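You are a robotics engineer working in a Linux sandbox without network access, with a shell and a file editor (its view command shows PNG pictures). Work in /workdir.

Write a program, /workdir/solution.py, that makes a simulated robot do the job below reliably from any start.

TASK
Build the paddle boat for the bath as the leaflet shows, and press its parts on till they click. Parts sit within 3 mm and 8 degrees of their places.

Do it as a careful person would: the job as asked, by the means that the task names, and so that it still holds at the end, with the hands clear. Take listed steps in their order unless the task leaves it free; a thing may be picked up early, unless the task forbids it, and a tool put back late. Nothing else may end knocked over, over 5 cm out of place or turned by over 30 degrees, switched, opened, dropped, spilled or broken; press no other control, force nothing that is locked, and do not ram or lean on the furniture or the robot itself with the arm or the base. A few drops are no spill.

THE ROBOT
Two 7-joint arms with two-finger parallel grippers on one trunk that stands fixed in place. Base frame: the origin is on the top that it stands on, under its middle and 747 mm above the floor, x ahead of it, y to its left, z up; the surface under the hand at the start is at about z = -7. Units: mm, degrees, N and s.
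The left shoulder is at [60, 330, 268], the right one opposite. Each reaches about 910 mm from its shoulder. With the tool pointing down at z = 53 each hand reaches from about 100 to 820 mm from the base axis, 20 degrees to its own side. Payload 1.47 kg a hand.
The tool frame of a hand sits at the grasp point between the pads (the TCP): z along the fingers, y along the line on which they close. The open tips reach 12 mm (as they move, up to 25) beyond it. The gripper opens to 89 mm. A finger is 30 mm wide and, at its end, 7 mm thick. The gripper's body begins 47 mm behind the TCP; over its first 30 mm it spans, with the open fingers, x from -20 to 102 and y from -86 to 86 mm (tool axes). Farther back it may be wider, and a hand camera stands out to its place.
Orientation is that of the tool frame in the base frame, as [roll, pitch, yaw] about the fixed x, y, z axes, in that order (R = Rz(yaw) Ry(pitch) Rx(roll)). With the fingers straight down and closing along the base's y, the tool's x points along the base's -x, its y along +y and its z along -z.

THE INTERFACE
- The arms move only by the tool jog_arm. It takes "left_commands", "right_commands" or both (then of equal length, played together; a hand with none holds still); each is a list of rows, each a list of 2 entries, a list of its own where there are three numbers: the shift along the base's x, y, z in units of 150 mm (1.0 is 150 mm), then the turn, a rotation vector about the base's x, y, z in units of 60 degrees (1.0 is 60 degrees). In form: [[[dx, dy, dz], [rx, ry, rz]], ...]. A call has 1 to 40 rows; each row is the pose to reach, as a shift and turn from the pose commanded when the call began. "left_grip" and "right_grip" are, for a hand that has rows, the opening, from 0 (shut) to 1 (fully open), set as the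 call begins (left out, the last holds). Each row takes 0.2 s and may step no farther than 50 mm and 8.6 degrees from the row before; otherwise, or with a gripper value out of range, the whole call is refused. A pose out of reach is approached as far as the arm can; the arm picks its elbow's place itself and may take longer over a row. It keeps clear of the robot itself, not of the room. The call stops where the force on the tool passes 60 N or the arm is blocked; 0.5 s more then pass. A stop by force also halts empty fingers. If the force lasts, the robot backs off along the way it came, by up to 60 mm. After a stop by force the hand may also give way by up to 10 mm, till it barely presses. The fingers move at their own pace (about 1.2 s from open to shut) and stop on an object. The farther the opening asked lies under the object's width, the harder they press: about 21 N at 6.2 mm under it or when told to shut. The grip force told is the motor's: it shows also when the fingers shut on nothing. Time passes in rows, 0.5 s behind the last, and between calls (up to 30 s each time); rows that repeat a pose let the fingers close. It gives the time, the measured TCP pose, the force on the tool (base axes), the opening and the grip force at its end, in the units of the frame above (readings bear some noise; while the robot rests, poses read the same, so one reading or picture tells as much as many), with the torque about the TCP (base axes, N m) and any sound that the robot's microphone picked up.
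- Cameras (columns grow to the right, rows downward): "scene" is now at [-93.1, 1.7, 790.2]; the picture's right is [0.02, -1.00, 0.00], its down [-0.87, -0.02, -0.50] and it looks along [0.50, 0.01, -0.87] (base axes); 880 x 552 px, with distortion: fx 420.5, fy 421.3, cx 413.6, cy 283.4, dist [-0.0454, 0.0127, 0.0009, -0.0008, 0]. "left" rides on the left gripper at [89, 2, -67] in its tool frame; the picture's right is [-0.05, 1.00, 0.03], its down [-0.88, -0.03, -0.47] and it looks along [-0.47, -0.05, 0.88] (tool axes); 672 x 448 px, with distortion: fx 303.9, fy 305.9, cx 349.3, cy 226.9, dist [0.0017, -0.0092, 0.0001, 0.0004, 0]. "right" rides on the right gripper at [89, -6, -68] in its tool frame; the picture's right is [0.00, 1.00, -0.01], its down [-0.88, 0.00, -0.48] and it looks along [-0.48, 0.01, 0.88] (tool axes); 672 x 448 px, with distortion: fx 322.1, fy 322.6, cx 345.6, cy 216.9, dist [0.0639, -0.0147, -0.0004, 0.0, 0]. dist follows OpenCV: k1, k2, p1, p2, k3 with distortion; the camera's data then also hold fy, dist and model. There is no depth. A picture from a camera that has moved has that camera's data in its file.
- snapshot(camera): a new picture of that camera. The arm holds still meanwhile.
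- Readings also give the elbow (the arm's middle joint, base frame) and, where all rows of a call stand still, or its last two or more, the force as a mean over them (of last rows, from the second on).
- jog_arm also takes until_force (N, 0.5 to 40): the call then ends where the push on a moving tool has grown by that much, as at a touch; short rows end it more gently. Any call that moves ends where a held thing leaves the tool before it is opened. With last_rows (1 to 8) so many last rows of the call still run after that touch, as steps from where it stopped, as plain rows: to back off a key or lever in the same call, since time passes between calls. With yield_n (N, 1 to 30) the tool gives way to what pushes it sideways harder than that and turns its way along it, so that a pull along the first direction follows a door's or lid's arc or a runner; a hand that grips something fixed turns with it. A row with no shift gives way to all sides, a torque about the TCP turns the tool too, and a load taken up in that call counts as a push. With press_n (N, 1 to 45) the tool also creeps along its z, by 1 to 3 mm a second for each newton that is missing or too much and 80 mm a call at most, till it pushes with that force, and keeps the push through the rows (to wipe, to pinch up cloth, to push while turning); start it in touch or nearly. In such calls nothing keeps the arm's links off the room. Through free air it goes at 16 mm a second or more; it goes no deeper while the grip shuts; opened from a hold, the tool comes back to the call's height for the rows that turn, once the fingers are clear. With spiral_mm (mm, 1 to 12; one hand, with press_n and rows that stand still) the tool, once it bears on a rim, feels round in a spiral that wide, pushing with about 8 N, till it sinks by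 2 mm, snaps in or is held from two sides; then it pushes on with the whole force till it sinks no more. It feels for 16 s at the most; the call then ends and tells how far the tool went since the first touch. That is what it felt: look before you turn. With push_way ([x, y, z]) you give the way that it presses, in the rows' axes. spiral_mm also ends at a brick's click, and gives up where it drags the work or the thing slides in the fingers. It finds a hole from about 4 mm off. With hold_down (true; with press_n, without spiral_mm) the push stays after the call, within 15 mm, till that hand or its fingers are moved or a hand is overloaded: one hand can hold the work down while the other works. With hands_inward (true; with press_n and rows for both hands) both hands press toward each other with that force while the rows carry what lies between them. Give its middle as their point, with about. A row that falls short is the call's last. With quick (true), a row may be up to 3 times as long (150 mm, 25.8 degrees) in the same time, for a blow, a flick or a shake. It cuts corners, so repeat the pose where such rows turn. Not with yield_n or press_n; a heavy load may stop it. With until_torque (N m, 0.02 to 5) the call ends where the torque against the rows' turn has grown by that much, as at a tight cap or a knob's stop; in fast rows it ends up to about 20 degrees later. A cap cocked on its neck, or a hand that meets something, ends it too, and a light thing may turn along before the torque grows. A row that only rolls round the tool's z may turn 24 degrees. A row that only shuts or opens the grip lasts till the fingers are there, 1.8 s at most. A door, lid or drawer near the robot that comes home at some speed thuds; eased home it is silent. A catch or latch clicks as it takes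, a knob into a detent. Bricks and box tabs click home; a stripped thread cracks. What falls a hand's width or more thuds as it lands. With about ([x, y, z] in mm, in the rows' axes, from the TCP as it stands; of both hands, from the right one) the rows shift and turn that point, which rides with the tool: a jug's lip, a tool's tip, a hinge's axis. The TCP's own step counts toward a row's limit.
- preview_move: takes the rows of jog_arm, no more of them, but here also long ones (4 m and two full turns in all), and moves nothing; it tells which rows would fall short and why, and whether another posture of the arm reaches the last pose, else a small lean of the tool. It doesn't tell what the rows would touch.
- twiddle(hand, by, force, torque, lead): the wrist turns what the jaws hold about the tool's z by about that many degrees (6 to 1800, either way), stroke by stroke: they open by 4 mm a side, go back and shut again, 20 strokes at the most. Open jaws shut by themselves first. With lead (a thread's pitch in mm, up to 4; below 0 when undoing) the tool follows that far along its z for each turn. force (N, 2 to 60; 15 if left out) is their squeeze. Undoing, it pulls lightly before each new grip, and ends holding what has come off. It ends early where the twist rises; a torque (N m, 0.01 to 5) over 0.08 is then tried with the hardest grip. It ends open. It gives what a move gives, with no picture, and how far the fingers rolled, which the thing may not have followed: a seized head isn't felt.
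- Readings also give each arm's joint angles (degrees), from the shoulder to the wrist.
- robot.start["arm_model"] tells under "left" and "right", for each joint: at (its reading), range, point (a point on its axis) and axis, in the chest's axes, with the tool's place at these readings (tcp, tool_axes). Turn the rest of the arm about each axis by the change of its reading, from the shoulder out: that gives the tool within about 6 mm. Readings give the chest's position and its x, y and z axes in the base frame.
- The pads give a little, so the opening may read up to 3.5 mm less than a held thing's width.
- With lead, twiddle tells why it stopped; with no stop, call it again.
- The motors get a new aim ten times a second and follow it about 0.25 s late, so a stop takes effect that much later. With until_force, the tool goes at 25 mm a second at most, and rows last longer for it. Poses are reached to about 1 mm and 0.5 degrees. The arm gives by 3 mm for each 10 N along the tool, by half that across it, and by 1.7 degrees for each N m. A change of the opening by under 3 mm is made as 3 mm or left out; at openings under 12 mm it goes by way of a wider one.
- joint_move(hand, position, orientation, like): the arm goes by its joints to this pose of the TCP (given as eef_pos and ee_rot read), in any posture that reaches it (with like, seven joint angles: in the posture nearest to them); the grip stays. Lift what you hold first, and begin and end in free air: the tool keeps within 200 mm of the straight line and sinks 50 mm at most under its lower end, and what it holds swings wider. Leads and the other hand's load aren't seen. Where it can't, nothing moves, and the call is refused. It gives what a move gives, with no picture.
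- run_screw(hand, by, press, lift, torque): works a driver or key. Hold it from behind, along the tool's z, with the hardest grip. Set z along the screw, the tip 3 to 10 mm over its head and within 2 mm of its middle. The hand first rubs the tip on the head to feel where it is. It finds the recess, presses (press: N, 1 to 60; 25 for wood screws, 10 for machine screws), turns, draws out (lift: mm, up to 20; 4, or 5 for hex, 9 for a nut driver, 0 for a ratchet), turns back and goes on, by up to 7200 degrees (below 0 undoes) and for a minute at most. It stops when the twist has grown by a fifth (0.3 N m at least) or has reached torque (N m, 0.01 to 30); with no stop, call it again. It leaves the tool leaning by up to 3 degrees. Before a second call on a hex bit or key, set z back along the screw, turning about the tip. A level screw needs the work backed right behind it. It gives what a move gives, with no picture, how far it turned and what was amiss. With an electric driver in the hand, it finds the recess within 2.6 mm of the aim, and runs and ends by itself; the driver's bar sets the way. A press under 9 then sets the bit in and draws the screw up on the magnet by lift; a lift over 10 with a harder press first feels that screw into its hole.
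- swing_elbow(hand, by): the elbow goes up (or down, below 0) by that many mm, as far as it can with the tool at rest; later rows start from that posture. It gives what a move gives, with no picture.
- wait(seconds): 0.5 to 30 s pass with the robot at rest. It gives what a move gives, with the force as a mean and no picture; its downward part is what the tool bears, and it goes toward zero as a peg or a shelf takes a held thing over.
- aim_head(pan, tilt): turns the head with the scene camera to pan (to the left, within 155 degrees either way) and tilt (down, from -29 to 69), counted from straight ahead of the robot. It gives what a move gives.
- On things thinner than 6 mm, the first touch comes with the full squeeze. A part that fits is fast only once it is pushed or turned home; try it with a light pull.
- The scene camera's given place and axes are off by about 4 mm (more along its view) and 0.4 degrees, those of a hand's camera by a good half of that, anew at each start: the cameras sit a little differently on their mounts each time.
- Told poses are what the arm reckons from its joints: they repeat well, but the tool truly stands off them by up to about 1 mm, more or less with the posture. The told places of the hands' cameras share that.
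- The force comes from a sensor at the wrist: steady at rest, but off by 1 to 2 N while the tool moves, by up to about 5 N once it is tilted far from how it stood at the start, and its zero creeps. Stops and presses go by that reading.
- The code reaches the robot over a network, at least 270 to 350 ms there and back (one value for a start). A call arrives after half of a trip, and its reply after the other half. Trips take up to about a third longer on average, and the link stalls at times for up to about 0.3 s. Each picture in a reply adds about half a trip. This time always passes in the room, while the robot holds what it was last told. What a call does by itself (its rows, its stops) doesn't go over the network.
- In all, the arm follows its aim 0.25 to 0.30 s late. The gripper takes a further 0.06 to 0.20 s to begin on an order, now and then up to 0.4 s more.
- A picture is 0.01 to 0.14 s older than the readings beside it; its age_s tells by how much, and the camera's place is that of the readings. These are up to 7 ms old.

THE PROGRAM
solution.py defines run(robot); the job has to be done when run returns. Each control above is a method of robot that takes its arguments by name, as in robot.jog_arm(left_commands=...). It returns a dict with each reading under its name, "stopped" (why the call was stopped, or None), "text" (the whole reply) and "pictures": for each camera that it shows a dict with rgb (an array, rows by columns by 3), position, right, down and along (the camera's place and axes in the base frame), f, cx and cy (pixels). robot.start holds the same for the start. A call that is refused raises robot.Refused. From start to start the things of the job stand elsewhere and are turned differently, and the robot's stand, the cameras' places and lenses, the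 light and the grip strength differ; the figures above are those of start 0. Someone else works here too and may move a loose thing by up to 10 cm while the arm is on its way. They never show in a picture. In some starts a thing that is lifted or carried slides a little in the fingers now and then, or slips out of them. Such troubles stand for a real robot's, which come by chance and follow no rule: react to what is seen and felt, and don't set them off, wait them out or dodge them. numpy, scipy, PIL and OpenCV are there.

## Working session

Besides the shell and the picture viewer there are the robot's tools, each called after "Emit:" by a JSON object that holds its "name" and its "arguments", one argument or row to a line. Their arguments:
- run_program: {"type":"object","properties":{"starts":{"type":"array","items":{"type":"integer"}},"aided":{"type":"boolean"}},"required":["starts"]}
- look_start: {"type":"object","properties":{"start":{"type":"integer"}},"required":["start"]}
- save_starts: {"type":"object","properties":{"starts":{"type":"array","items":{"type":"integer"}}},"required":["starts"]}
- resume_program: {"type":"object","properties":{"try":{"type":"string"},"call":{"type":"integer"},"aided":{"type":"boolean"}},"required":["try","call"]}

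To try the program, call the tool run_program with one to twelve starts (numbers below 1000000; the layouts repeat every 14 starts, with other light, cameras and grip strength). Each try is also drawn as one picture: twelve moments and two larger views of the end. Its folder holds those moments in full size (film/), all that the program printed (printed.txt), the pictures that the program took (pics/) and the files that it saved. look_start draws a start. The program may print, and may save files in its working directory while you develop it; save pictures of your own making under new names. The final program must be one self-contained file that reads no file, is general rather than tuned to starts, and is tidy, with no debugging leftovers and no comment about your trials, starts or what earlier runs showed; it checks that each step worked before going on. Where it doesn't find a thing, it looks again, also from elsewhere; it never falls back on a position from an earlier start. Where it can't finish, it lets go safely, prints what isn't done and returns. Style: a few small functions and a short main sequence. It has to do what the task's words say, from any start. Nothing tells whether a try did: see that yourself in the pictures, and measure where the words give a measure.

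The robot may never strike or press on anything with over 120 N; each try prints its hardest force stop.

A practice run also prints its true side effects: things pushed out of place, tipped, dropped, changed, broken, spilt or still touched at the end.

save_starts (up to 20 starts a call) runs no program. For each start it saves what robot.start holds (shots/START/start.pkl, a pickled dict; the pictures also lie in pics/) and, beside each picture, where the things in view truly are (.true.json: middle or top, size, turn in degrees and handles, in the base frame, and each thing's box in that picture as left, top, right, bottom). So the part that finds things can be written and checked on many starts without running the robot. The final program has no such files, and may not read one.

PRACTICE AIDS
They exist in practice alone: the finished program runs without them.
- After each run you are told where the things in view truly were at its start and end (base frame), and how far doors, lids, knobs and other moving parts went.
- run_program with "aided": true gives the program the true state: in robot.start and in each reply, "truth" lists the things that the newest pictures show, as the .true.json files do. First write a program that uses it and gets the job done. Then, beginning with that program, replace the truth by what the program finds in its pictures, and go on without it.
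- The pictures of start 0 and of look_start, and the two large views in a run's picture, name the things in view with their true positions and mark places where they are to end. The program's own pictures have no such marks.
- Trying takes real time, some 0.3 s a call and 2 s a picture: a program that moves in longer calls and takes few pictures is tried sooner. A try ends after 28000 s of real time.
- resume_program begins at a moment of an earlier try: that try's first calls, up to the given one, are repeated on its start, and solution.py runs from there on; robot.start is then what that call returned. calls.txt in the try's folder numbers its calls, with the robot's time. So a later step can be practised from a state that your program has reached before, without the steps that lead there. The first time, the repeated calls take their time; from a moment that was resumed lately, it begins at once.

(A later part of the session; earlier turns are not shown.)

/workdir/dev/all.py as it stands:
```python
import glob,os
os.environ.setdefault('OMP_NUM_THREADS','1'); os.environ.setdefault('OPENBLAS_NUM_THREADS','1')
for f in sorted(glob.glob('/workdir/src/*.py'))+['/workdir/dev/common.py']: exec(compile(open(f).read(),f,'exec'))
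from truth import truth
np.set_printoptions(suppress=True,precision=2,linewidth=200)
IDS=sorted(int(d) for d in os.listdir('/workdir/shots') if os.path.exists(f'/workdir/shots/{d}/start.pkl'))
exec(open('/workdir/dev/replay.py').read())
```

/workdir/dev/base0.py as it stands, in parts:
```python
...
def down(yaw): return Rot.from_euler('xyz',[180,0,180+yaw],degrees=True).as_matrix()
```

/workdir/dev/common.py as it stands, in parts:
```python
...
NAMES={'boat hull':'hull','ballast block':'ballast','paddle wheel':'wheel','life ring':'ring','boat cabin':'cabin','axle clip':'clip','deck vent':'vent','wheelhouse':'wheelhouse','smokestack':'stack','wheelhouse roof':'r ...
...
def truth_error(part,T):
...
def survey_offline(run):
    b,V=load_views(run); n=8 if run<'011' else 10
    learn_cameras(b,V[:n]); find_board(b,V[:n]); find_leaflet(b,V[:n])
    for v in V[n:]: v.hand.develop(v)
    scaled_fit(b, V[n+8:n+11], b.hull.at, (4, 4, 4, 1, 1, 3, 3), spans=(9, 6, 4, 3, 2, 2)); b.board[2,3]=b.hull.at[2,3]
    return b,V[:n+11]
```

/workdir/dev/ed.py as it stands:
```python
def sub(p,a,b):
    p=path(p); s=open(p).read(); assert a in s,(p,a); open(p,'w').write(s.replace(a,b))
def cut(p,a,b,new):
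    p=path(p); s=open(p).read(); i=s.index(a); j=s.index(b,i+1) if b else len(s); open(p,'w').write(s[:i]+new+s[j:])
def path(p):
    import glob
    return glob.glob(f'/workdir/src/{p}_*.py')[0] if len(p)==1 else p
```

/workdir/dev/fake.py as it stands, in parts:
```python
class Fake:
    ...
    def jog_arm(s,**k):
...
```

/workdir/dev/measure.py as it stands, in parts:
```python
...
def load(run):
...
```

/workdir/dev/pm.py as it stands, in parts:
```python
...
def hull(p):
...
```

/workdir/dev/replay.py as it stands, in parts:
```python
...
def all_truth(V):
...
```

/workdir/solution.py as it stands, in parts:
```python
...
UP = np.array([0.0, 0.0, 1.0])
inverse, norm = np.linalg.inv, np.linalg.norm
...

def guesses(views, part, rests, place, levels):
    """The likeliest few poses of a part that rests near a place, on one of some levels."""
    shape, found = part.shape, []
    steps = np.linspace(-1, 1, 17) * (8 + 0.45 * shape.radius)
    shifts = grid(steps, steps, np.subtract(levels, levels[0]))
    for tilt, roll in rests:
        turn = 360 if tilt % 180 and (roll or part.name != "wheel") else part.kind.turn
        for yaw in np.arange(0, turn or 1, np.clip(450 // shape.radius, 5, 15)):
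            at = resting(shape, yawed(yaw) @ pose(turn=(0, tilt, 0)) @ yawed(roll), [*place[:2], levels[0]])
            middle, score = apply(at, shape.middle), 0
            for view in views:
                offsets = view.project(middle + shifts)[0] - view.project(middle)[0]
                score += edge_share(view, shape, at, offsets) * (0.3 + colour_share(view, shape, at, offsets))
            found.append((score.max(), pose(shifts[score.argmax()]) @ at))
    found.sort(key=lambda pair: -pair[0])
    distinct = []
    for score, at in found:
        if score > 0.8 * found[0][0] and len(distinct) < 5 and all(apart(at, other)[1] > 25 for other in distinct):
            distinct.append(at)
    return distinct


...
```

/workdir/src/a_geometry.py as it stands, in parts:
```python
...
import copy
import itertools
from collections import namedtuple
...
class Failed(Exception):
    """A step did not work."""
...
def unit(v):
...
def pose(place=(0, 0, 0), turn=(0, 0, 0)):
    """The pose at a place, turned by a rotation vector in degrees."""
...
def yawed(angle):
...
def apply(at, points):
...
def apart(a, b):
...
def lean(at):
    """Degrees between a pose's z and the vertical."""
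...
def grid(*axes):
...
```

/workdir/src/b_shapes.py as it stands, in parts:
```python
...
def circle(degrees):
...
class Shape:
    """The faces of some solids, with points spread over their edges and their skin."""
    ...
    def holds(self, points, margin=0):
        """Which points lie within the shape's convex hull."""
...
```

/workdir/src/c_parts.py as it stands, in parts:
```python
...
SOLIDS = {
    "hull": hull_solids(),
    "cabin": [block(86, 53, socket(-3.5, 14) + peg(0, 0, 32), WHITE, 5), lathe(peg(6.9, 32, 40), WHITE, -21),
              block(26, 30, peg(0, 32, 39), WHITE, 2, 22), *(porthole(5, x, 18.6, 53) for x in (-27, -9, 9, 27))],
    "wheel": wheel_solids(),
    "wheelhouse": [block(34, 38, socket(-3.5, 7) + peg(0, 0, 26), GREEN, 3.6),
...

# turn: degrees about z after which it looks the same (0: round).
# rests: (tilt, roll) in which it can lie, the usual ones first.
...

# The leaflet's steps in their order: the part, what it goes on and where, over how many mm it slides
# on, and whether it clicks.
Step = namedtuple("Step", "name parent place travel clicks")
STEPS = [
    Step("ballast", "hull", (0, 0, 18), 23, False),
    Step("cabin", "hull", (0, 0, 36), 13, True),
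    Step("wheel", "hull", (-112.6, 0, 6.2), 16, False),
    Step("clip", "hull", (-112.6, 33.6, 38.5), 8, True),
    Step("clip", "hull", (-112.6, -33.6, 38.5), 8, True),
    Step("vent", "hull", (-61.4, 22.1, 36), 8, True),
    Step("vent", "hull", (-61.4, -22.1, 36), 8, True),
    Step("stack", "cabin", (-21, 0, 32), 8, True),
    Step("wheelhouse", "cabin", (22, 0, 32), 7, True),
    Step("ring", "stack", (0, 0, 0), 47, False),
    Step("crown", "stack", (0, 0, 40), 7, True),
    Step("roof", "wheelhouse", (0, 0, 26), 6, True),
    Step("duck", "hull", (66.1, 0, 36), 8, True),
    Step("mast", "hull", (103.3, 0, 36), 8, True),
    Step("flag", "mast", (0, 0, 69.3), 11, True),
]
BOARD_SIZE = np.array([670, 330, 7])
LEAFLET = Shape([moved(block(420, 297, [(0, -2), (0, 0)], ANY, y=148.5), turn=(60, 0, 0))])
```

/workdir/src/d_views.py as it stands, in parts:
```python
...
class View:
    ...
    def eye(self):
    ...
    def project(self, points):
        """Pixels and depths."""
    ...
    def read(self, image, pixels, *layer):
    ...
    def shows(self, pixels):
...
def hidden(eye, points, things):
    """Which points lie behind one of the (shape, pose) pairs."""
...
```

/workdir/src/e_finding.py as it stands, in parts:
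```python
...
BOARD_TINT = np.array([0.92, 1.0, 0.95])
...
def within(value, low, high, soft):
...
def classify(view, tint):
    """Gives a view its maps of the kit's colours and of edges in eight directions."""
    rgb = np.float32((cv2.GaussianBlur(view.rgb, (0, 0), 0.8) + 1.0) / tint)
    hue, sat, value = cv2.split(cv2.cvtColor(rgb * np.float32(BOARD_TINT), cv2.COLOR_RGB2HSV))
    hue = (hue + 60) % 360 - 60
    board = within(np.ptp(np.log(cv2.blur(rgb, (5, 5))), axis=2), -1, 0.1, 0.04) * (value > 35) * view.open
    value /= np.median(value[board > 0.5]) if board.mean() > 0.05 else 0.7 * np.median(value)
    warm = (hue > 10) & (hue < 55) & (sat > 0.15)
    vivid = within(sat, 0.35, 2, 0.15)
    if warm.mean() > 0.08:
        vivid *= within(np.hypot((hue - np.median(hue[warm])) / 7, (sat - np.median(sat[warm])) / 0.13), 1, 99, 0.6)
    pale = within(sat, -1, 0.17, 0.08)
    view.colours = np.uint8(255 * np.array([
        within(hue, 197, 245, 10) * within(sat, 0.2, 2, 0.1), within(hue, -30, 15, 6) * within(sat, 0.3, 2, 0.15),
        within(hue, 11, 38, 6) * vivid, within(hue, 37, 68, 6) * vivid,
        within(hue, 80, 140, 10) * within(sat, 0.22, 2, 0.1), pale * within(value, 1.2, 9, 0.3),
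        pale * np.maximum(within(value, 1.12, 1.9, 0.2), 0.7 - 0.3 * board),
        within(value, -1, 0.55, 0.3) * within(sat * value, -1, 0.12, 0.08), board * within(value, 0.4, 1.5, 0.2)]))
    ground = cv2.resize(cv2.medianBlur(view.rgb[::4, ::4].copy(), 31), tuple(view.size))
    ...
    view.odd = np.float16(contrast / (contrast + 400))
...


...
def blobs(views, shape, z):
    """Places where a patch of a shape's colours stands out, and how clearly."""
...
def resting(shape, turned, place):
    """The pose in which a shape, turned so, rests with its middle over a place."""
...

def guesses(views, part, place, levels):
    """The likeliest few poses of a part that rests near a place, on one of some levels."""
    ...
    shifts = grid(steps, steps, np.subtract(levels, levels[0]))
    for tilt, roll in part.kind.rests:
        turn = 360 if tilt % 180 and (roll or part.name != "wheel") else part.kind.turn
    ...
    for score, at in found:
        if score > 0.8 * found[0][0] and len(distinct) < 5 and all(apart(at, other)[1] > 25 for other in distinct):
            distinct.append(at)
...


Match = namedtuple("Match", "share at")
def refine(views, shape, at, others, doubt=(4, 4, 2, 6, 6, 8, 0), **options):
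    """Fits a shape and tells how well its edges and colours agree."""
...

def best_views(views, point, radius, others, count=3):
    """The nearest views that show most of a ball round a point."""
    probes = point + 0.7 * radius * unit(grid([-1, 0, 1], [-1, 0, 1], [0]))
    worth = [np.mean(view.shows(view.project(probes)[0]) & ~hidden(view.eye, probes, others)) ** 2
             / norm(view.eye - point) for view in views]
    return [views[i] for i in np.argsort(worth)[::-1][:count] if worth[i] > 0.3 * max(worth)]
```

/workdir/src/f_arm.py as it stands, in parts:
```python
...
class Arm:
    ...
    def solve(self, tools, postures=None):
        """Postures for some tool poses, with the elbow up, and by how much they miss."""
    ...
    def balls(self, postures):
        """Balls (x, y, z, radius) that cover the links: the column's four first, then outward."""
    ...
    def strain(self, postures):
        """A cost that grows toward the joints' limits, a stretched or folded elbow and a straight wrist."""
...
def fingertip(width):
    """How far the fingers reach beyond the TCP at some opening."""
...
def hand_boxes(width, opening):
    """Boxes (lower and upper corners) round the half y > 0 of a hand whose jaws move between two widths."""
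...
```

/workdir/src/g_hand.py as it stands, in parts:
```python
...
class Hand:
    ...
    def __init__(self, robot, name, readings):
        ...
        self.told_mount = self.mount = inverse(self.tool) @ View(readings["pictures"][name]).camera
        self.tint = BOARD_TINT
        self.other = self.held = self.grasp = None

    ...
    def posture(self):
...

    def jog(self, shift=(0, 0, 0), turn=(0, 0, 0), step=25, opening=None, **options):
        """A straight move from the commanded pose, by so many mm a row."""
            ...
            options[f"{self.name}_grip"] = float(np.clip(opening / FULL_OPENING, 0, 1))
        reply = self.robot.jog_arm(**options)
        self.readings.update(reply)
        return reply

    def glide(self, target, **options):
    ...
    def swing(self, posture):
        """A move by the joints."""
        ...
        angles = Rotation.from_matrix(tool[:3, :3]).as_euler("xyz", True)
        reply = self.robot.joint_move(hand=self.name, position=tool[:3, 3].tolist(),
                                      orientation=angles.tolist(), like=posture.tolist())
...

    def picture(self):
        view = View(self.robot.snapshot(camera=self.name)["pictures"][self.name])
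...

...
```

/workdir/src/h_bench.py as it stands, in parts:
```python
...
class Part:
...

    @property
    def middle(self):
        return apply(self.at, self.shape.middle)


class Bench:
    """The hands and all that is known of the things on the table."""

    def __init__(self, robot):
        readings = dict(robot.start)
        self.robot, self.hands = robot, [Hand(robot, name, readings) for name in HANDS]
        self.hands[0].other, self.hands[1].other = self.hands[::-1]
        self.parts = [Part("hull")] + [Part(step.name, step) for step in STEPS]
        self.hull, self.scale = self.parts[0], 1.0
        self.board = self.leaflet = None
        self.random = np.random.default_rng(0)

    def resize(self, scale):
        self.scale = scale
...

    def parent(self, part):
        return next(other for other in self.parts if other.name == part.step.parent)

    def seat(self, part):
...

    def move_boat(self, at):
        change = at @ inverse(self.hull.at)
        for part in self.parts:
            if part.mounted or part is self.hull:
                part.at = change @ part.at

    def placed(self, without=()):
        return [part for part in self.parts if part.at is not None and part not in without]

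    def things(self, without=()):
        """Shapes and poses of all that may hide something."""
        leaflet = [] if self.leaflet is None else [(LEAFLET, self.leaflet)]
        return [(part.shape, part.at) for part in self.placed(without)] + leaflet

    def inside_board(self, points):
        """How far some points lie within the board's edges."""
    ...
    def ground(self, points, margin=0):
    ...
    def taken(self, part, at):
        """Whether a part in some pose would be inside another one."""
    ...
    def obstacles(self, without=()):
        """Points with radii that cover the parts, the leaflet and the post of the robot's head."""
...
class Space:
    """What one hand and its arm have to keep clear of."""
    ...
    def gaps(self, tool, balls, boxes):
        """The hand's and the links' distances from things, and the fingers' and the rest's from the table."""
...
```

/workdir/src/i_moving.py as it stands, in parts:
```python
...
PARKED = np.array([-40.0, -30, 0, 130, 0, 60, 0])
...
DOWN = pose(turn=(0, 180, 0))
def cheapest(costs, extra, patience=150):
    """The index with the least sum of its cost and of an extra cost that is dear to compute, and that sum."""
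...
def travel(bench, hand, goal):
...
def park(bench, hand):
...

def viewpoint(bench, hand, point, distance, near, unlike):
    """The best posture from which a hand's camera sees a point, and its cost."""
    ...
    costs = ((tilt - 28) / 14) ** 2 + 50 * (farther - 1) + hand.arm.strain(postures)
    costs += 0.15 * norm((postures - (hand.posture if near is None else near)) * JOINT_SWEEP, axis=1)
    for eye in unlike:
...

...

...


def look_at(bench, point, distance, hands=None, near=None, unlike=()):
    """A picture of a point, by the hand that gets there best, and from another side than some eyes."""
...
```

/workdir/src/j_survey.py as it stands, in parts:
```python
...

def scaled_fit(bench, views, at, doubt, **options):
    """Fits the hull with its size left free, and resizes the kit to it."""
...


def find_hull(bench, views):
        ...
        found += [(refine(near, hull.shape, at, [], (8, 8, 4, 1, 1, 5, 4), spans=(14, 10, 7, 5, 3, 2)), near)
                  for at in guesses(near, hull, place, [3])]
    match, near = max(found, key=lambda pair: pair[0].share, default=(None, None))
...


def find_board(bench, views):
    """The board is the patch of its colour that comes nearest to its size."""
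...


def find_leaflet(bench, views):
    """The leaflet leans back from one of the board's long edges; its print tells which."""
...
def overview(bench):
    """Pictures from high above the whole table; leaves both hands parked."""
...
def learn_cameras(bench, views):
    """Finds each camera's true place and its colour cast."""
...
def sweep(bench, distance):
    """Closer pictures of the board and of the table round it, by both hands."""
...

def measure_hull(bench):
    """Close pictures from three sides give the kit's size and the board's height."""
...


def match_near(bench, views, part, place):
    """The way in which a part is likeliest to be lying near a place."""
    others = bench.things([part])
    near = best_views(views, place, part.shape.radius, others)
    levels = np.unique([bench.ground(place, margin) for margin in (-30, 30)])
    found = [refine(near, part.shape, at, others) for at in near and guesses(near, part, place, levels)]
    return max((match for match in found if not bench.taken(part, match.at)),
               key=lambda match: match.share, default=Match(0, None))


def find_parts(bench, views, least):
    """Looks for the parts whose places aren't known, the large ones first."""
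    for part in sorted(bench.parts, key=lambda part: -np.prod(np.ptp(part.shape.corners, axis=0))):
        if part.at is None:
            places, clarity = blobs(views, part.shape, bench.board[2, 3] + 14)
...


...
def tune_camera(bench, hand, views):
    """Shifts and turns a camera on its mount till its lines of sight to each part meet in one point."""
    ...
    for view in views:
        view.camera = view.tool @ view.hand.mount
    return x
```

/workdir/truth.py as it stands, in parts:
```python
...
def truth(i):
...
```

View /workdir/v/a.png

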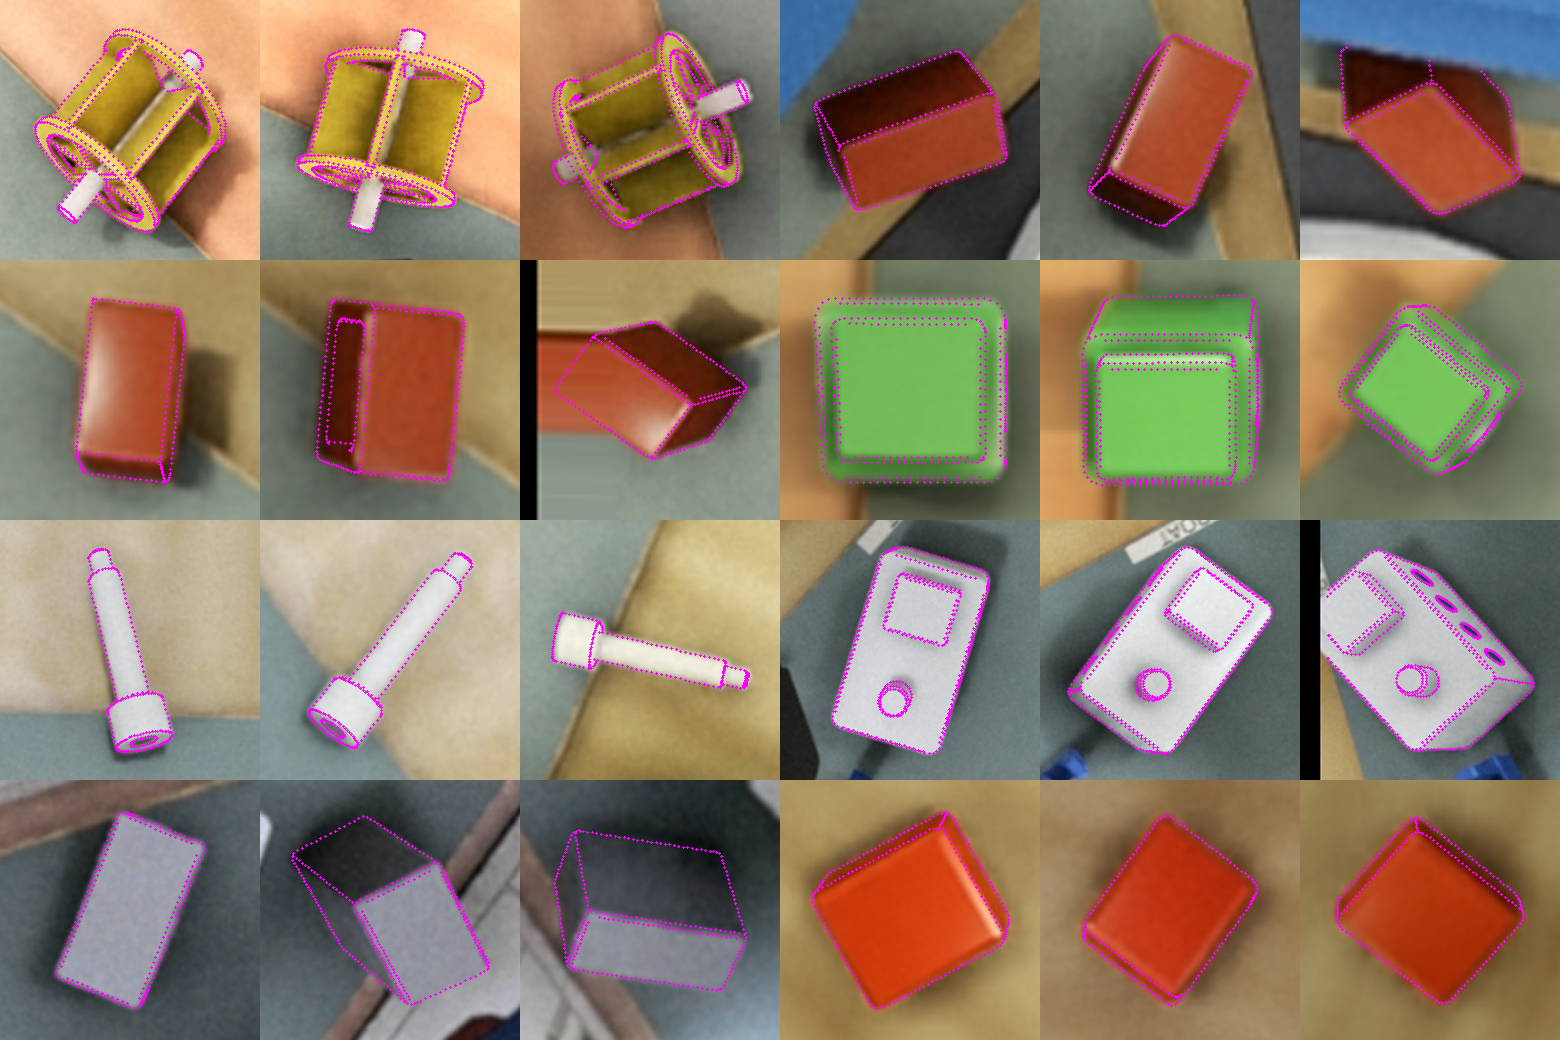

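```bash
cd /workdir
cat > dev/t22.py <<'E'
exec(open('/workdir/dev/all.py').read()); exec(open('dev/fake.py').read())
import collections
D=collections.defaultdict(list)
for i in IDS:
    for t in truth(i):
        if t['name'] in NAMES: D[NAMES[t['name']]].append(t.get('tilt'))
for k,v in D.items(): print(k,sorted(collections.Counter(v).items(),key=lambda p:p[0] or 0) if k!='wheel' else len(v))
b=Bench(Fake(0)); L,R=b.hands; print(L.arm.low,L.arm.high)
for c in [(350,0),(450,0),(540,0),(450,150),(400,220)]:
    out=[]
    for yaw in range(0,181,15):
        H=pose((*c,0))@yawed(yaw); best=-99
        for A,B in ((L,R),(R,L)):
            qa,ma=A.arm.solve(np.array([H@pose((-112,y,z))@DOWN for y in (-40,40) for z in (65,140)])); ba=A.arm.balls(qa).reshape(-1,4)
            qb,mb=B.arm.solve(np.array([H@pose((85,0,z))@DOWN for z in (60,135)])); bb=B.arm.balls(qb).reshape(-1,4)
            if max(ma.max(),mb.max())<30: best=max(best,(cdist(ba[:,:3],bb[:,:3])-ba[:,3:]-bb[:,3]).min())
        out.append(int(best))
    print(c,out)
for z in (30,130,210):
    r=np.arange(150,800,10); q,m=L.arm.solve(np.array([pose((60+x,330,z))@DOWN@yawed(90) for x in r])); print(z,r[m<1][[0,-1]],r[(m<1)&(L.arm.strain(q)<5)][[0,-1]])
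E
python3 dev/t22.py
```

```text
hull [(0, 37)]
ballast [(0, 33)]
wheel 37
ring [(0, 36)]
cabin [(0, 37)]
clip [(0, 70), (21, 4)]
vent [(68, 1), (69, 2), (70, 4), (79, 2), (83, 54), (84, 7), (102, 1), (105, 2), (108, 1)]
wheelhouse [(0, 33), (10, 1), (12, 1), (13, 1)]
stack [(90, 36)]
roof [(0, 31), (7, 2), (10, 3)]
crown [(0, 37)]
duck [(98, 34), (100, 3)]
mast [(95, 31), (101, 2), (102, 4)]
flag [(90, 36)]
[-170. -111. -170.    2. -170.  -90. -170.] [170. 113. 170. 176. 170. 173. 170.]
(350, 0) [-3, 33, 51, -99, 90, 97, 97, 97, 84, 67, 50, 33, 0]
(450, 0) [-26, 13, 43, -97, 81, 97, 97, 95, 77, 59, 42, 16, -22]
(540, 0) [-43, 0, -99, 55, 75, 94, 97, 90, 72, 54, 37, 6, -34]
(450, 150) [8, -24, 11, -75, 58, 78, 97, 97, 93, 74, 56, 39, 6]
(400, 220) [24, -9, -4, 27, -99, 66, 85, 97, 97, 84, 65, 46, -47]
30 [240 720] [280 720]
130 [200 710] [250 710]
210 [150 690] [160 690]
```

```bash
cd /workdir && python3 - <<'E'
exec(open('dev/ed.py').read())
# ---- kit
cut('c','# turn: degrees','# The leaflet','''def faces(way, width, half, low, high, aside=0):
    return Hold(way, width, aside, grid(np.linspace(-half, half, 9), np.linspace(low, high, 9)))


# A hold: the way the jaws close (None for any), the width between them, how far off the middle, and the
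# points of the part that a pad can touch.
Hold = namedtuple("Hold", "way width aside points")
# A kind of part: the degrees about z after which it looks the same (0: round), each (tilt, roll) in
# which it usually rests, those that it takes only after a fall, and its holds.
Kind = namedtuple("Kind", "turn rests rare holds")
UPRIGHT, TIPPED = [(0, 0)], [(180, 0), (90, 0), (90, 90)]
KINDS = {
    "hull": Kind(360, UPRIGHT, [], [faces(90, 27.2, 8, 22, 35, aside) for aside in (-26.4, 26.4)]),
    "cabin": Kind(360, UPRIGHT, TIPPED + [(90, 180), (90, 270)], [faces(90, 53, 14, 8, 31)]),
    "wheel": Kind(180, [(tilt, 0) for tilt in (-15, 0, 15, 30)], [(54, 90)],
                  [Hold(90, 44, 0, 26.5 * circle(np.arange(0, 360, 10)) + [0, 27.8])]),
    "wheelhouse": Kind(180, UPRIGHT, TIPPED, [faces(0, 34, 14, 3, 25), faces(90, 38, 13, 3, 25)]),
    "roof": Kind(180, UPRIGHT, TIPPED, [faces(0, 40, 14, 1, 12), faces(90, 46, 14, 1, 12)]),
    "ballast": Kind(180, UPRIGHT, TIPPED[1:], [faces(90, 24.6, 14, 14, 30), faces(0, 48.7, 10, 14, 30)]),
    "ring": Kind(0, UPRIGHT, [], [faces(None, 42.5, 0, 4, 8)]),
    "duck": Kind(360, [(98, roll) for roll in range(0, 360, 45)] + UPRIGHT, [], [faces(None, 24.8, 0, 1, 19)]),
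    "stack": Kind(0, [(90, 0)] + UPRIGHT, [], [faces(None, 24, 0, 14, 39)]),
    "mast": Kind(0, [(94.7, 0)] + UPRIGHT, [], [faces(None, 12.2, 0, 34, 60)]),
    "vent": Kind(0, [(83.5, 0)] + UPRIGHT, [], [faces(None, 22.8, 0, 23.6, 28.2)]),
    "crown": Kind(0, UPRIGHT, TIPPED[:2], [faces(None, 28.8, 0, 1, 14)]),
    "flag": Kind(360, [(90, 90), (90, 270)] + UPRIGHT, TIPPED[:1],
                 [faces(90, 15.8, 0, 2, 23), faces(0, 38.2, 0, 12, 16, -11.3)]),
    "clip": Kind(180, UPRIGHT, TIPPED, [faces(0, 27, 6.5, 1, 14), faces(90, 16, 12, 1, 14)]),
}

''')
sub('c','}\n\ndef faces','}\n\n\ndef faces')
# ---- finding
sub('e','def guesses(views, part, place, levels)','def guesses(views, part, rests, place, levels)')
sub('e','for tilt, roll in part.kind.rests','for tilt, roll in rests')
sub('e','len(distinct) < 5','len(distinct) < 4')
sub('e','within(hue, -30, 15, 6)','within(hue, -30, 19, 8)')
sub('j','guesses(near, hull, place, [3])','guesses(near, hull, UPRIGHT, place, [3])')
cut('j','def match_near','def find_parts','''def match_near(bench, views, part, place):
    """The way in which a part is likeliest to be lying near a place."""
    others = bench.things([part])
    near, best = best_views(views, place, part.shape.radius, others), Match(0, None)
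    levels = np.unique([bench.ground(place, margin) for margin in (-30, 30)])
    for rests, lead in ((part.kind.rests, 0), (part.kind.rare, 0.06)):
        found = [refine(near, part.shape, at, others, (5, 5, 3, 9, 9, 9, 0), spans=(8, 6, 4, 3, 2, 2))
                 for at in near and guesses(near, part, rests, place, levels)]
        found = [match for match in found if match.share > best.share + lead and not bench.taken(part, match.at)]
        best = max(found, key=lambda match: match.share, default=best)
    return best


''')
sub('j','''view.hand.mount
    return x
''','''view.hand.mount


def settle(bench, views, part):
    """Corrects a loose part's pose by the views that show it best, or forgets it if it isn't there."""
    others = bench.things([part])
    match = refine(best_views(views, part.middle, part.shape.radius, others), part.shape, part.at, others)
    part.at = match.at if match.share > 0.45 else None


def survey(bench):
    """Finds the board, the leaflet, the hull and the parts, and calibrates the cameras on them."""
    views = overview(bench)
    learn_cameras(bench, views)
    find_board(bench, views)
    find_leaflet(bench, views)
    views += sweep(bench, 300) + look_round(bench, bench.hull.middle, 215, 3)
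    measure_hull(bench, views[-3:])
    find_parts(bench, views, 0.55)
    for hand in bench.hands:
        tune_camera(bench, hand, views)
    measure_hull(bench, views[-3:])
    for part in bench.loose():
        settle(bench, views, part)
    find_parts(bench, views, 0.5)
''')
cut('j','def measure_hull','def match_near','''def measure_hull(bench, views):
    """Close views of the hull give the kit's size and the board's height."""
    scaled_fit(bench, views, bench.hull.at, (4, 4, 4, 1, 1, 3, 3), spans=(9, 6, 4, 3, 2, 2))
    bench.board[2, 3] += bench.hull.at[2, 3] - bench.ground(bench.hull.at[:3, 3], 20)


''')
open(path('i'),'a').write('''

def look_round(bench, point, distance, count):
    views = []
    for _ in range(count):
        views.append(look_at(bench, point, distance, unlike=[view.eye for view in views]))
    return views
''')
sub('i','distance, near, unlike)','distance, unlike)')
sub('i','(postures - (hand.posture if near is None else near))','(postures - hand.posture)')
sub('i','hands=None, near=None, ','hands=None, ')
sub('h','''    def things(self''','''    def loose(self):
        return [part for part in self.placed([self.hull]) if not part.mounted]

    def things(self''')
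sub('g','''    def jog(self''','''    @property
    def force(self):
        return self.read("wrist_force")

    def call(self, control, **arguments):
        try:
            reply = getattr(self.robot, control)(**arguments)
        except self.robot.Refused as refusal:
            raise Failed(str(refusal)) from refusal
        self.readings.update(reply)
        self.clicked |= "snap" in str(reply.get("heard"))
        return reply["stopped"]

    def jog(self''')
sub('g','''        reply = self.robot.jog_arm(**options)
        self.readings.update(reply)
        return reply
''','''        return self.call("jog_arm", **options)
''')
cut('g','        reply = self.robot.joint_move','    def picture','''        stopped = self.call("joint_move", hand=self.name, position=tool[:3, 3].tolist(),
                            orientation=angles.tolist(), like=posture.tolist())
        if stopped:
            raise Failed(stopped)

''')
sub('g','self.tint = BOARD_TINT','self.tint, self.clicked = BOARD_TINT, False')
E
cat > src/k_grasps.py <<'E'


# ---------------------------------------------------------------- choosing a grasp

HOVER = 75
Stop = namedtuple("Stop", "cost tool above opening")
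Plan = namedtuple("Plan", "cost hand width pick goal place")


def pad_poses(hold, scale):
    """Tool poses that put the pads on a hold that closes along y, each with a cost for a poor contact."""
    points, reach = np.insert(hold.points * scale, 1, 0, 1), fingertip(hold.width * scale)
    for tilt, depth, aside in grid(range(-170, 181, 10), [5, 7, 9, 12, 16], [-9, -4.5, 0, 4.5, 9]):
        turned = pose(turn=(0, 180 + tilt, 0))
        x, _, z = (points @ turned[:3, :3]).T
        covered = z < z.min() + depth - 1.5
        middle = x[covered].mean() + aside
        covered &= np.abs(x - middle) < 13
        if covered.any():
            cost = 40 / (norm(np.ptp(points[covered], axis=0)) + 4) + 50 / depth + 0.4 * abs(aside)
            yield turned @ pose((middle, 0, z.min() + depth - reach)), cost


def grasps(bench, part):
    """Tool poses in a part's frame that grip it, with their widths and costs."""
    level = np.cross(part.at[2, :3], UP)
    first = np.degrees(np.arctan2(level[1], level[0])) if lean(part.at) > 8 else bench.random.uniform(0, 360)
    found = []
    for hold in part.kind.holds:
        pads = list(pad_poses(hold, bench.scale))
        for way in first + np.arange(0, 180, 30) if hold.way is None else [hold.way]:
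            frame = yawed(way - 90) @ pose((0, hold.aside * bench.scale, 0))
            found += [(frame @ tool @ flip, hold.width * bench.scale, cost)
                      for flip in (yawed(0), yawed(180)) for tool, cost in pads]
    return map(np.array, zip(*found))


def visit(space, hand, tool, posture, width):
    """How a hand comes straight down to a tool pose, and how tight that is."""
    heights = (0, 7, 18, 40, HOVER)
    tools = np.array([pose(UP * z) @ tool for z in heights])
    postures, miss = hand.arm.solve(tools, [posture] * len(tools))
    balls, best = hand.arm.balls(postures), Stop(np.inf, tool, postures[-1], width)
    for opening, cost in ((width + 16, 0), (width + 7, 6)) if miss.max() < 1 else ():
        boxes, least = hand_boxes(width, opening), np.inf
        for at, links in zip(tools, balls):
            least = np.minimum(least, space.gaps(at, links, boxes))
            if (least < [-1, 5, -1, 3]).any():
                break
        else:
            cost += np.exp(-least / [2, 8, 1, 5]) @ [50, 60, 50, 60] + 6 * np.exp(-least[0] / 10)
            best = best._replace(cost=cost, opening=opening) if cost < best.cost else best
    return best


def plan_with(bench, hand, part, goals, goal_costs, upright):
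    """One hand's best way to take a part to one of some poses, with the tool about so many degrees upright."""
    space = Space(bench, hand, PARKED, [part])
    grips, widths, costs = grasps(bench, part)
    tools = part.at @ grips
    low = tools[:, 2, 3] + tools[:, 2, 2] * fingertip(widths) - np.abs(tools[:, 2, :2]) @ [15, 15]
    place_costs = (lean(-goals[:, None] @ grips) / upright) ** 2 + np.array(goal_costs)[:, None]
    place_costs[lean(-goals[:, None] @ grips) > min(5 * upright, 76)] = np.inf
    costs = costs + (lean(-tools) / 25) ** 2 + bench.random.uniform(0, bench.restless, len(costs))
    keep = (lean(-tools) < 72) & (low > bench.ground(part.middle, -40)) & (place_costs.min(0) < np.inf)
    if not keep.any():
        return Plan(np.inf, *[None] * 5)
    grips, widths, costs, tools, place_costs = (v[keep] for v in (grips, widths, costs, tools, place_costs.T))
    postures, miss = hand.arm.solve(tools)
    costs += np.where(miss < 1, hand.arm.strain(postures), np.inf) + place_costs.min(1)
    plans = {}

    def rest_of_cost(i):
        pick, places = visit(space, hand, tools[i], postures[i], widths[i]), {}
        if pick.cost == np.inf:
            return np.inf
        there, miss = hand.arm.solve(goals @ grips[i])

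        def place_cost(k):
            places[k] = visit(space, hand, goals[k] @ grips[i], there[k], widths[i])
            return places[k].cost

        k, cost = cheapest(place_costs[i] + np.where(miss < 1, hand.arm.strain(there), np.inf), place_cost, 12)
        plans[i] = hand, widths[i], pick, goals[k], places.get(k)
        return pick.cost + cost - place_costs[i].min()

    best, cost = cheapest(costs, rest_of_cost)
    return Plan(cost, *plans.get(best, [None] * 5))


def best_plan(bench, part, goals, goal_costs, upright, hands=None):
    plans = [plan_with(bench, hand, part, np.array(goals), goal_costs, upright) for hand in hands or bench.hands]
    return min(plans, key=lambda plan: plan.cost)


def awkward(hand, points):
    """A cost for points that are too near to or too far from an arm to reach straight down."""
    reach = norm((points - hand.arm.shoulder)[..., :2], axis=-1)
    return ((reach - 470) / 130) ** 4


def plan_fitting(bench, part, hands):
    goals = [bench.seat(part) @ yawed(yaw) for yaw in range(0, 360, part.kind.turn or 15)]
    return best_plan(bench, part, goals, np.zeros(len(goals)), 6, hands)


def plan_staging(bench, part, keep_off=()):
    """A way to put a part on a free spot that both hands reach: upright, or else nearer to that."""
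    spots = apply(bench.board, grid(range(-300, 301, 15), range(-135, 136, 15), [0]))
    points = bench.obstacles([part])
    room = cKDTree(np.concatenate([points[:, :3], *keep_off])[:, :2]).query(spots[:, :2])[0]
    costs = sum(awkward(hand, spots) for hand in bench.hands) + norm(spots - part.middle, axis=1) / 100
    costs += 150 * np.exp(-(room - min(part.shape.radius, 30)) / 15)
    lying = [(pose(turn=(0, 90, 0)) @ yawed(roll), 60) for roll in (0, 90, 180, 270) if lean(part.at) > 135]
    ways = [(np.eye(4), 0), (pose(-part.at[:3, 3]) @ part.at, 100), *lying]
    goals = []
    for _ in range(4):
        i = np.argmin(costs)
        goals += [(resting(part.shape, yawed(yaw) @ turned, spots[i]), costs[i] + extra)
                  for turned, extra in ways for yaw in range(0, 360, 30)]
        costs[norm(spots - spots[i], axis=1) < 60] = np.inf
    return best_plan(bench, part, *zip(*goals), 25)


def hull_sites(bench):
    """Level poses on the board where one hand reaches the bow and the other the stern, with their costs."""
    sites = np.array([pose(spot) @ yawed(side + yaw) for side in (-90, 90) for yaw in range(-45, 46, 15)
                      for spot in apply(bench.board, grid(range(-300, 301, 20), range(-130, 131, 20), [0]))])

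    def at_sites(points):
        return np.einsum("nij,kj->nki", sites[:, :3, :3], points * bench.scale) + sites[:, None, :3, 3]

    sites = sites[bench.inside_board(at_sites(grid([-68, 112], [-30, 30], [0]))).min(1) > 10]
    ends = at_sites(grid([-113, 103], [0], [0]))
    left, right = (awkward(hand, ends) for hand in bench.hands)
    costs = (left + right[:, ::-1]).min(1) + 8 * sites[:, 0, 0] ** 2
    costs += 20 * np.exp((apply(inverse(bench.leaflet), ends)[..., 1].max(1) + 70) / 25)
    costs += 20 * np.exp((200 - norm(ends, axis=2).min(1)) / 25)
    costs += np.array([apart(site, bench.hull.at) for site in sites]) @ [1 / 200, 1 / 90]
    return sites, costs


def crowding(bench, part, sites):
    """How far a part reaches into the room that the hands need round the hull at some sites."""
    local = (inverse(sites) @ np.r_[part.middle, 1])[..., :2]
    return part.shape.radius + 40 - norm(np.maximum(np.abs(local) - np.multiply([118, 40], bench.scale), 0), axis=-1)
E
cat > dev/t23.py <<'E'
exec(open('/workdir/dev/all.py').read())
for run in sys.argv[1:]:
    b,V=survey_offline(run); find_parts(b,V,0.55); [tune_camera(b,h,V) for h in b.hands]; measure_hull(b,V[-3:])
    for p in b.loose(): settle(b,V,p)
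    find_parts(b,V,0.5); T=all_truth(V)
    print(run,[(p.name,None if p.at is None else (truth_error(p,T)[0].round(1),int(lean(p.at)),truth_error(p,T)[1]['tilt'])) for p in b.parts if p.at is None or norm(truth_error(p,T)[0])>2 or (p.name!='wheel' and abs(lean(p.at)-truth_error(p,T)[1]['tilt'])>8)])
    pickle.dump((b.scale,b.board,b.leaflet,[p.at for p in b.parts]),open(f"v/bench_{run.split('start')[1]}.pkl",'wb'))
E
python3 dev/t23.py 010_start0 010_start1 010_start3 010_start5 010_start7 009_start4 & python3 dev/t23.py 010_start6 009_start13 010_start10 010_start11 010_start12; wait
```

```text
010_start6 []
009_start13 [('mast', (array([ 1. , -0.5,  4. ]), 102, 101))]
010_start10 []
010_start11 []
010_start12 []
010_start0 [('roof', (array([ 0.7, -0.9, -3.7]), 4, 0))]
010_start1 [('vent', (array([ 0.4,  0.2, -1.9]), 77, 69))]
010_start3 []
010_start5 []
010_start7 [('wheelhouse', (array([0.5, 0.1, 2.1]), 5, 0))]
009_start4 []
```

```bash
cd /workdir && python3 - <<'E'
exec(open('dev/ed.py').read())
cut('c','# The leaflet','BOARD_SIZE','''# The leaflet's steps in their order: the part, what it goes on and where, over how many mm it slides
# on, and, if it has no catch to click, how high over its place it is let go.
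Step = namedtuple("Step", "name parent place travel drop", defaults=[0])
STEPS = [
    Step("ballast", "hull", (0, 0, 18), 23, 4),
    Step("cabin", "hull", (0, 0, 36), 13),
    Step("wheel", "hull", (-112.6, 0, 6.2), 16, 1),
    Step("clip", "hull", (-112.6, 33.6, 38.5), 8),
    Step("clip", "hull", (-112.6, -33.6, 38.5), 8),
    Step("vent", "hull", (-61.4, 22.1, 36), 8),
    Step("vent", "hull", (-61.4, -22.1, 36), 8),
    Step("stack", "cabin", (-21, 0, 32), 8),
    Step("wheelhouse", "cabin", (22, 0, 32), 7),
    Step("ring", "stack", (0, 0, 0), 47, 3),
    Step("crown", "stack", (0, 0, 40), 7),
    Step("roof", "wheelhouse", (0, 0, 26), 6),
    Step("duck", "hull", (66.1, 0, 36), 8),
    Step("mast", "hull", (103.3, 0, 36), 8),
    Step("flag", "mast", (0, 0, 69.3), 11),
]
FOREDECK = np.array([84.7, 0, 36])
''')
cut('e','def best_views',None,'''def best_views(views, point, radius, others, count=3):
    """The nearest views that show most of a disc round a point."""
    probes = point + 0.7 * radius * unit(grid([-1, 0, 1], [-1, 0, 1], [0]))
    shown = [np.mean(view.shows(view.project(probes)[0]) & ~hidden(view.eye, probes, others)) for view in views]
    worth = [share ** 2 / norm(view.eye - point) for view, share in zip(views, shown)]
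    return [views[i] for i in np.argsort(worth)[::-1] if shown[i] > 0.4][:count]
''')
cut('j','def scaled_fit','def find_board','''def fit_hull(bench, views, doubt, **options):
    """Corrects the boat's pose, and the kit's size if that is in doubt; tells whether the boat is there."""
    match = refine(views, bench.hull.shape, bench.hull.at, bench.things([bench.hull]), doubt, **options)
    if match.share > 0.38:
        bench.move_boat(match.at)
    return match.share > 0.38


def find_hull(bench, views, size_doubt):
    hull, found = bench.hull, []
    places, clarity = blobs(views, hull.shape, 30)
    for place in places[np.argsort(-clarity)[:3]]:
        near = best_views(views, place, hull.shape.radius, [], 4)
        found += [refine(near, hull.shape, at, [], (8, 8, 4, 1, 1, 5, size_doubt), spans=(14, 10, 7, 5, 3, 2))
                  for at in near and guesses(near, hull, UPRIGHT, place, [3])]
    match = max(found, key=lambda match: match.share, default=Match(0, None))
    if match.share < 0.25:
        raise Failed("the hull is not to be seen")
    bench.move_boat(match.at)


''')
sub('j','for view in views])\n    for hand','for view in views], 4)\n    for hand')
sub('j','''    scaled_fit(bench, views, bench.hull.at, (4, 4, 4, 1, 1, 3, 3), spans=(9, 6, 4, 3, 2, 2))
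''','''    if not fit_hull(bench, views, (4, 4, 4, 1, 1, 3, 3), spans=(9, 6, 4, 3, 2, 2)):
        raise Failed("the hull is not where it was")
''')
cut('h','    def resize','    def parent','')
cut('h','    def move_boat','    def placed','''    def move_boat(self, at):
        """Notes a new pose for the hull and what is on it; one that is scaled resizes the kit."""
        growth = norm(at[:3, 0])
        at = at @ np.diag([1 / growth] * 3 + [1])
        self.scale *= growth
        for part in self.parts:
            if abs(growth - 1) > 1e-6:
                part.shape = Shape(SOLIDS[part.name], self.scale)
            if part.mounted:
                part.at = at @ inverse(self.hull.at) @ part.at
        self.hull.at = at

''')
sub('h','self.random = np.random.default_rng(0)','self.random, self.restless = np.random.default_rng(0), 0')
sub('k','''    goals = [bench.seat(part) @ yawed(yaw) for yaw in range(0, 360, part.kind.turn or 15)]
''','''    seat, middle = bench.seat(part) @ pose(UP * part.step.drop), part.shape.middle
    goals = [seat @ yawed(yaw) @ pose(middle, (0, spin, 0)) @ pose(-middle)
             for yaw in range(0, 360, part.kind.turn or 15)
             for spin in (range(-40, 41, 10) if part.name == "wheel" else [0])]
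''')
sub('k','else bench.random.uniform(0, 360)','else 0')
sub('k','np.arange(0, 180, 30)','np.arange(0, 180, 15)')
sub('dev/common.py',"scaled_fit(b, V[n+8:n+11], b.hull.at, (4, 4, 4, 1, 1, 3, 3), spans=(9, 6, 4, 3, 2, 2)); b.board[2,3]=b.hull.at[2,3]","measure_hull(b,V[n+8:n+11])")
open(path('k'),'a').write('''

def choose_site(bench):
    """The best site for the hull, counting the parts that would have to make way."""
    sites, costs = hull_sites(bench)
    parts = bench.loose()
    blocking = np.array([crowding(bench, part, sites) > 0 for part in parts])
    clearing = functools.cache(lambda k: plan_staging(bench, parts[k]).cost / 10)
    best, _ = cheapest(costs + 4 * blocking.sum(0), lambda i: sum(map(clearing, np.flatnonzero(blocking[:, i]))), 40)
    if best is None:
        raise Failed("no room to build the boat")
    return sites[best]
''')
sub('a','import itertools','import functools\nimport itertools')
E
cat > dev/t24.py <<'E'
exec(open('/workdir/dev/all.py').read()); exec(open('dev/fake.py').read())
def load_bench(i):
    b=Bench(Fake(i)); s,b.board,b.leaflet,ats=pickle.load(open(f'v/bench_{i}.pkl','rb')); b.move_boat(ats[0]@np.diag([s,s,s,1]))
    for p,a in zip(b.parts,ats): p.at=a
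    for h in b.hands: h.swing(PARKED)
    return b
def do(b,p,plan,tag,t0):
    if plan.cost==np.inf: return f'{p.name} {tag} NONE'
    s=f"{p.name[:6]}{tag} {plan.hand.name[0]}{plan.cost:.0f}({plan.pick.cost:.0f},{plan.place.cost:.0f}) {lean(-plan.pick.tool):.0f}/{lean(-plan.place.tool):.0f}"+(f" {time.time()-t0:.0f}s" if time.time()-t0>8 else '')
    try:
        h=plan.hand; park(b,h.other); travel(b,h,plan.pick.above); h.jog(opening=plan.width); h.held,h.grasp=p,inverse(p.at)@plan.pick.tool; p.at=None; travel(b,h,plan.place.above)
    except Failed as e: s+=' ROUTE!'; h.swing(plan.place.above)
    h.held=None; p.at=plan.goal
    return s
if __name__=='__main__':
  for i in map(int,sys.argv[1:]):
    b=load_bench(i); t0=T0=time.time(); site=choose_site(b); out=[f'== {i} site {site[:2,3].round()} {np.degrees(np.arctan2(site[1,0],site[0,0])):.0f} {time.time()-t0:.0f}s']
    zone=apply(site,grid(range(-140,141,20),range(-60,61,20),[0]))
    for p in b.loose():
        if crowding(b,p,site)>0: t0=time.time(); out.append(do(b,p,plan_staging(b,p,[zone]),'~',t0))
    t0=time.time(); out.append(do(b,b.hull,best_plan(b,b.hull,[site],[0],25),'',t0)); b.hull.at=site
    for p in b.parts[1:]:
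        hands=b.hands if p.name!='clip' else [b.hands[int(site[1,0]>0)]]
        for k in range(3):
            t0=time.time(); plan=plan_fitting(b,p,hands) if lean(p.at)<50 else None
            if plan and (plan.cost<60 or k): out.append(do(b,p,plan,'',t0)); break
            out.append(do(b,p,plan_staging(b,p,[zone]),'~'+(f'[{plan.cost:.0f}]' if plan else ''),t0))
        p.at=b.seat(p); p.mounted=True
    print('; '.join(out),round(time.time()-T0),flush=True)
E
timeout 550 python3 dev/t24.py 0 & timeout 550 python3 dev/t24.py 13; wait
```

```text
== 0 site [509.  34.] 120 0s; hull r5(0,0) 0/0; ballas r17(0,6) 1/0 9s; cabin r7(0,2) 1/0; wheel ~[inf] NONE; wheel  NONE; clip r49(3,7) 18/20; clip~[inf] r14(1,1) 10/10; clip r24(1,12) 0/0; vent~ l41(2,4) 13/70; vent l13(0,3) 0/0 50s; vent ~ NONE; vent ~ NONE; vent ~ NONE; stack~ r38(14,2) 20/70; stack l7(0,1) 0/0; wheelh l35(3,2) 16/20; ring r24(3,5) 0/0 64s; crown r15(1,5) 0/0 44s; roof l29(7,3) 9/10 9s; duck~ l118(78,6) 29/70 15s; duck r12(0,4) 0/0 9s; mast~ l70(24,11) 25/70; mast l7(0,1) 0/0; flag~ l127(6,3) 1/1 10s; flag~ l121(3,3) 1/1 20s; flag~ l121(3,3) 1/1 17s 308
== 13 site [281. 132.] 90 28s; wheel~ r35(0,0) 0/0; clip~ r42(0,0) 1/0 10s; hull r20(12,1) 20/20; ballas l26(0,8) 10/10; cabin l13(0,2) 1/0; wheel r12(0,4) 0/0 23s; clip r25(1,12) 0/0; clip~[inf] l70(19,1) 32/30; clip r24(1,12) 0/0; vent~ r79(27,3) 19/70; vent r13(0,3) 0/0 54s; vent~ r137(8,1) 12/12; vent~ l49(5,1) 28/60 18s; vent r16(0,5) 0/0 58s; stack~ l49(5,1) 29/60 13s; stack r7(0,1) 0/0 15s; wheelh l12(0,3) 2/0; ring l42(20,9) 1/0; crown l45(1,3) 18/20 11s; roof l17(1,3) 10/10; duck~ r100(54,3) 28/70 38s; duck r13(0,3) 0/0; mast~ r27(1,0) 63/40 33s; mast r7(0,1) 0/0 27s; flag~ l126(4,3) 2/2 12s; flag~ l60(28,1) 71/20 15s; flag r18(0,5) 0/0 426
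```

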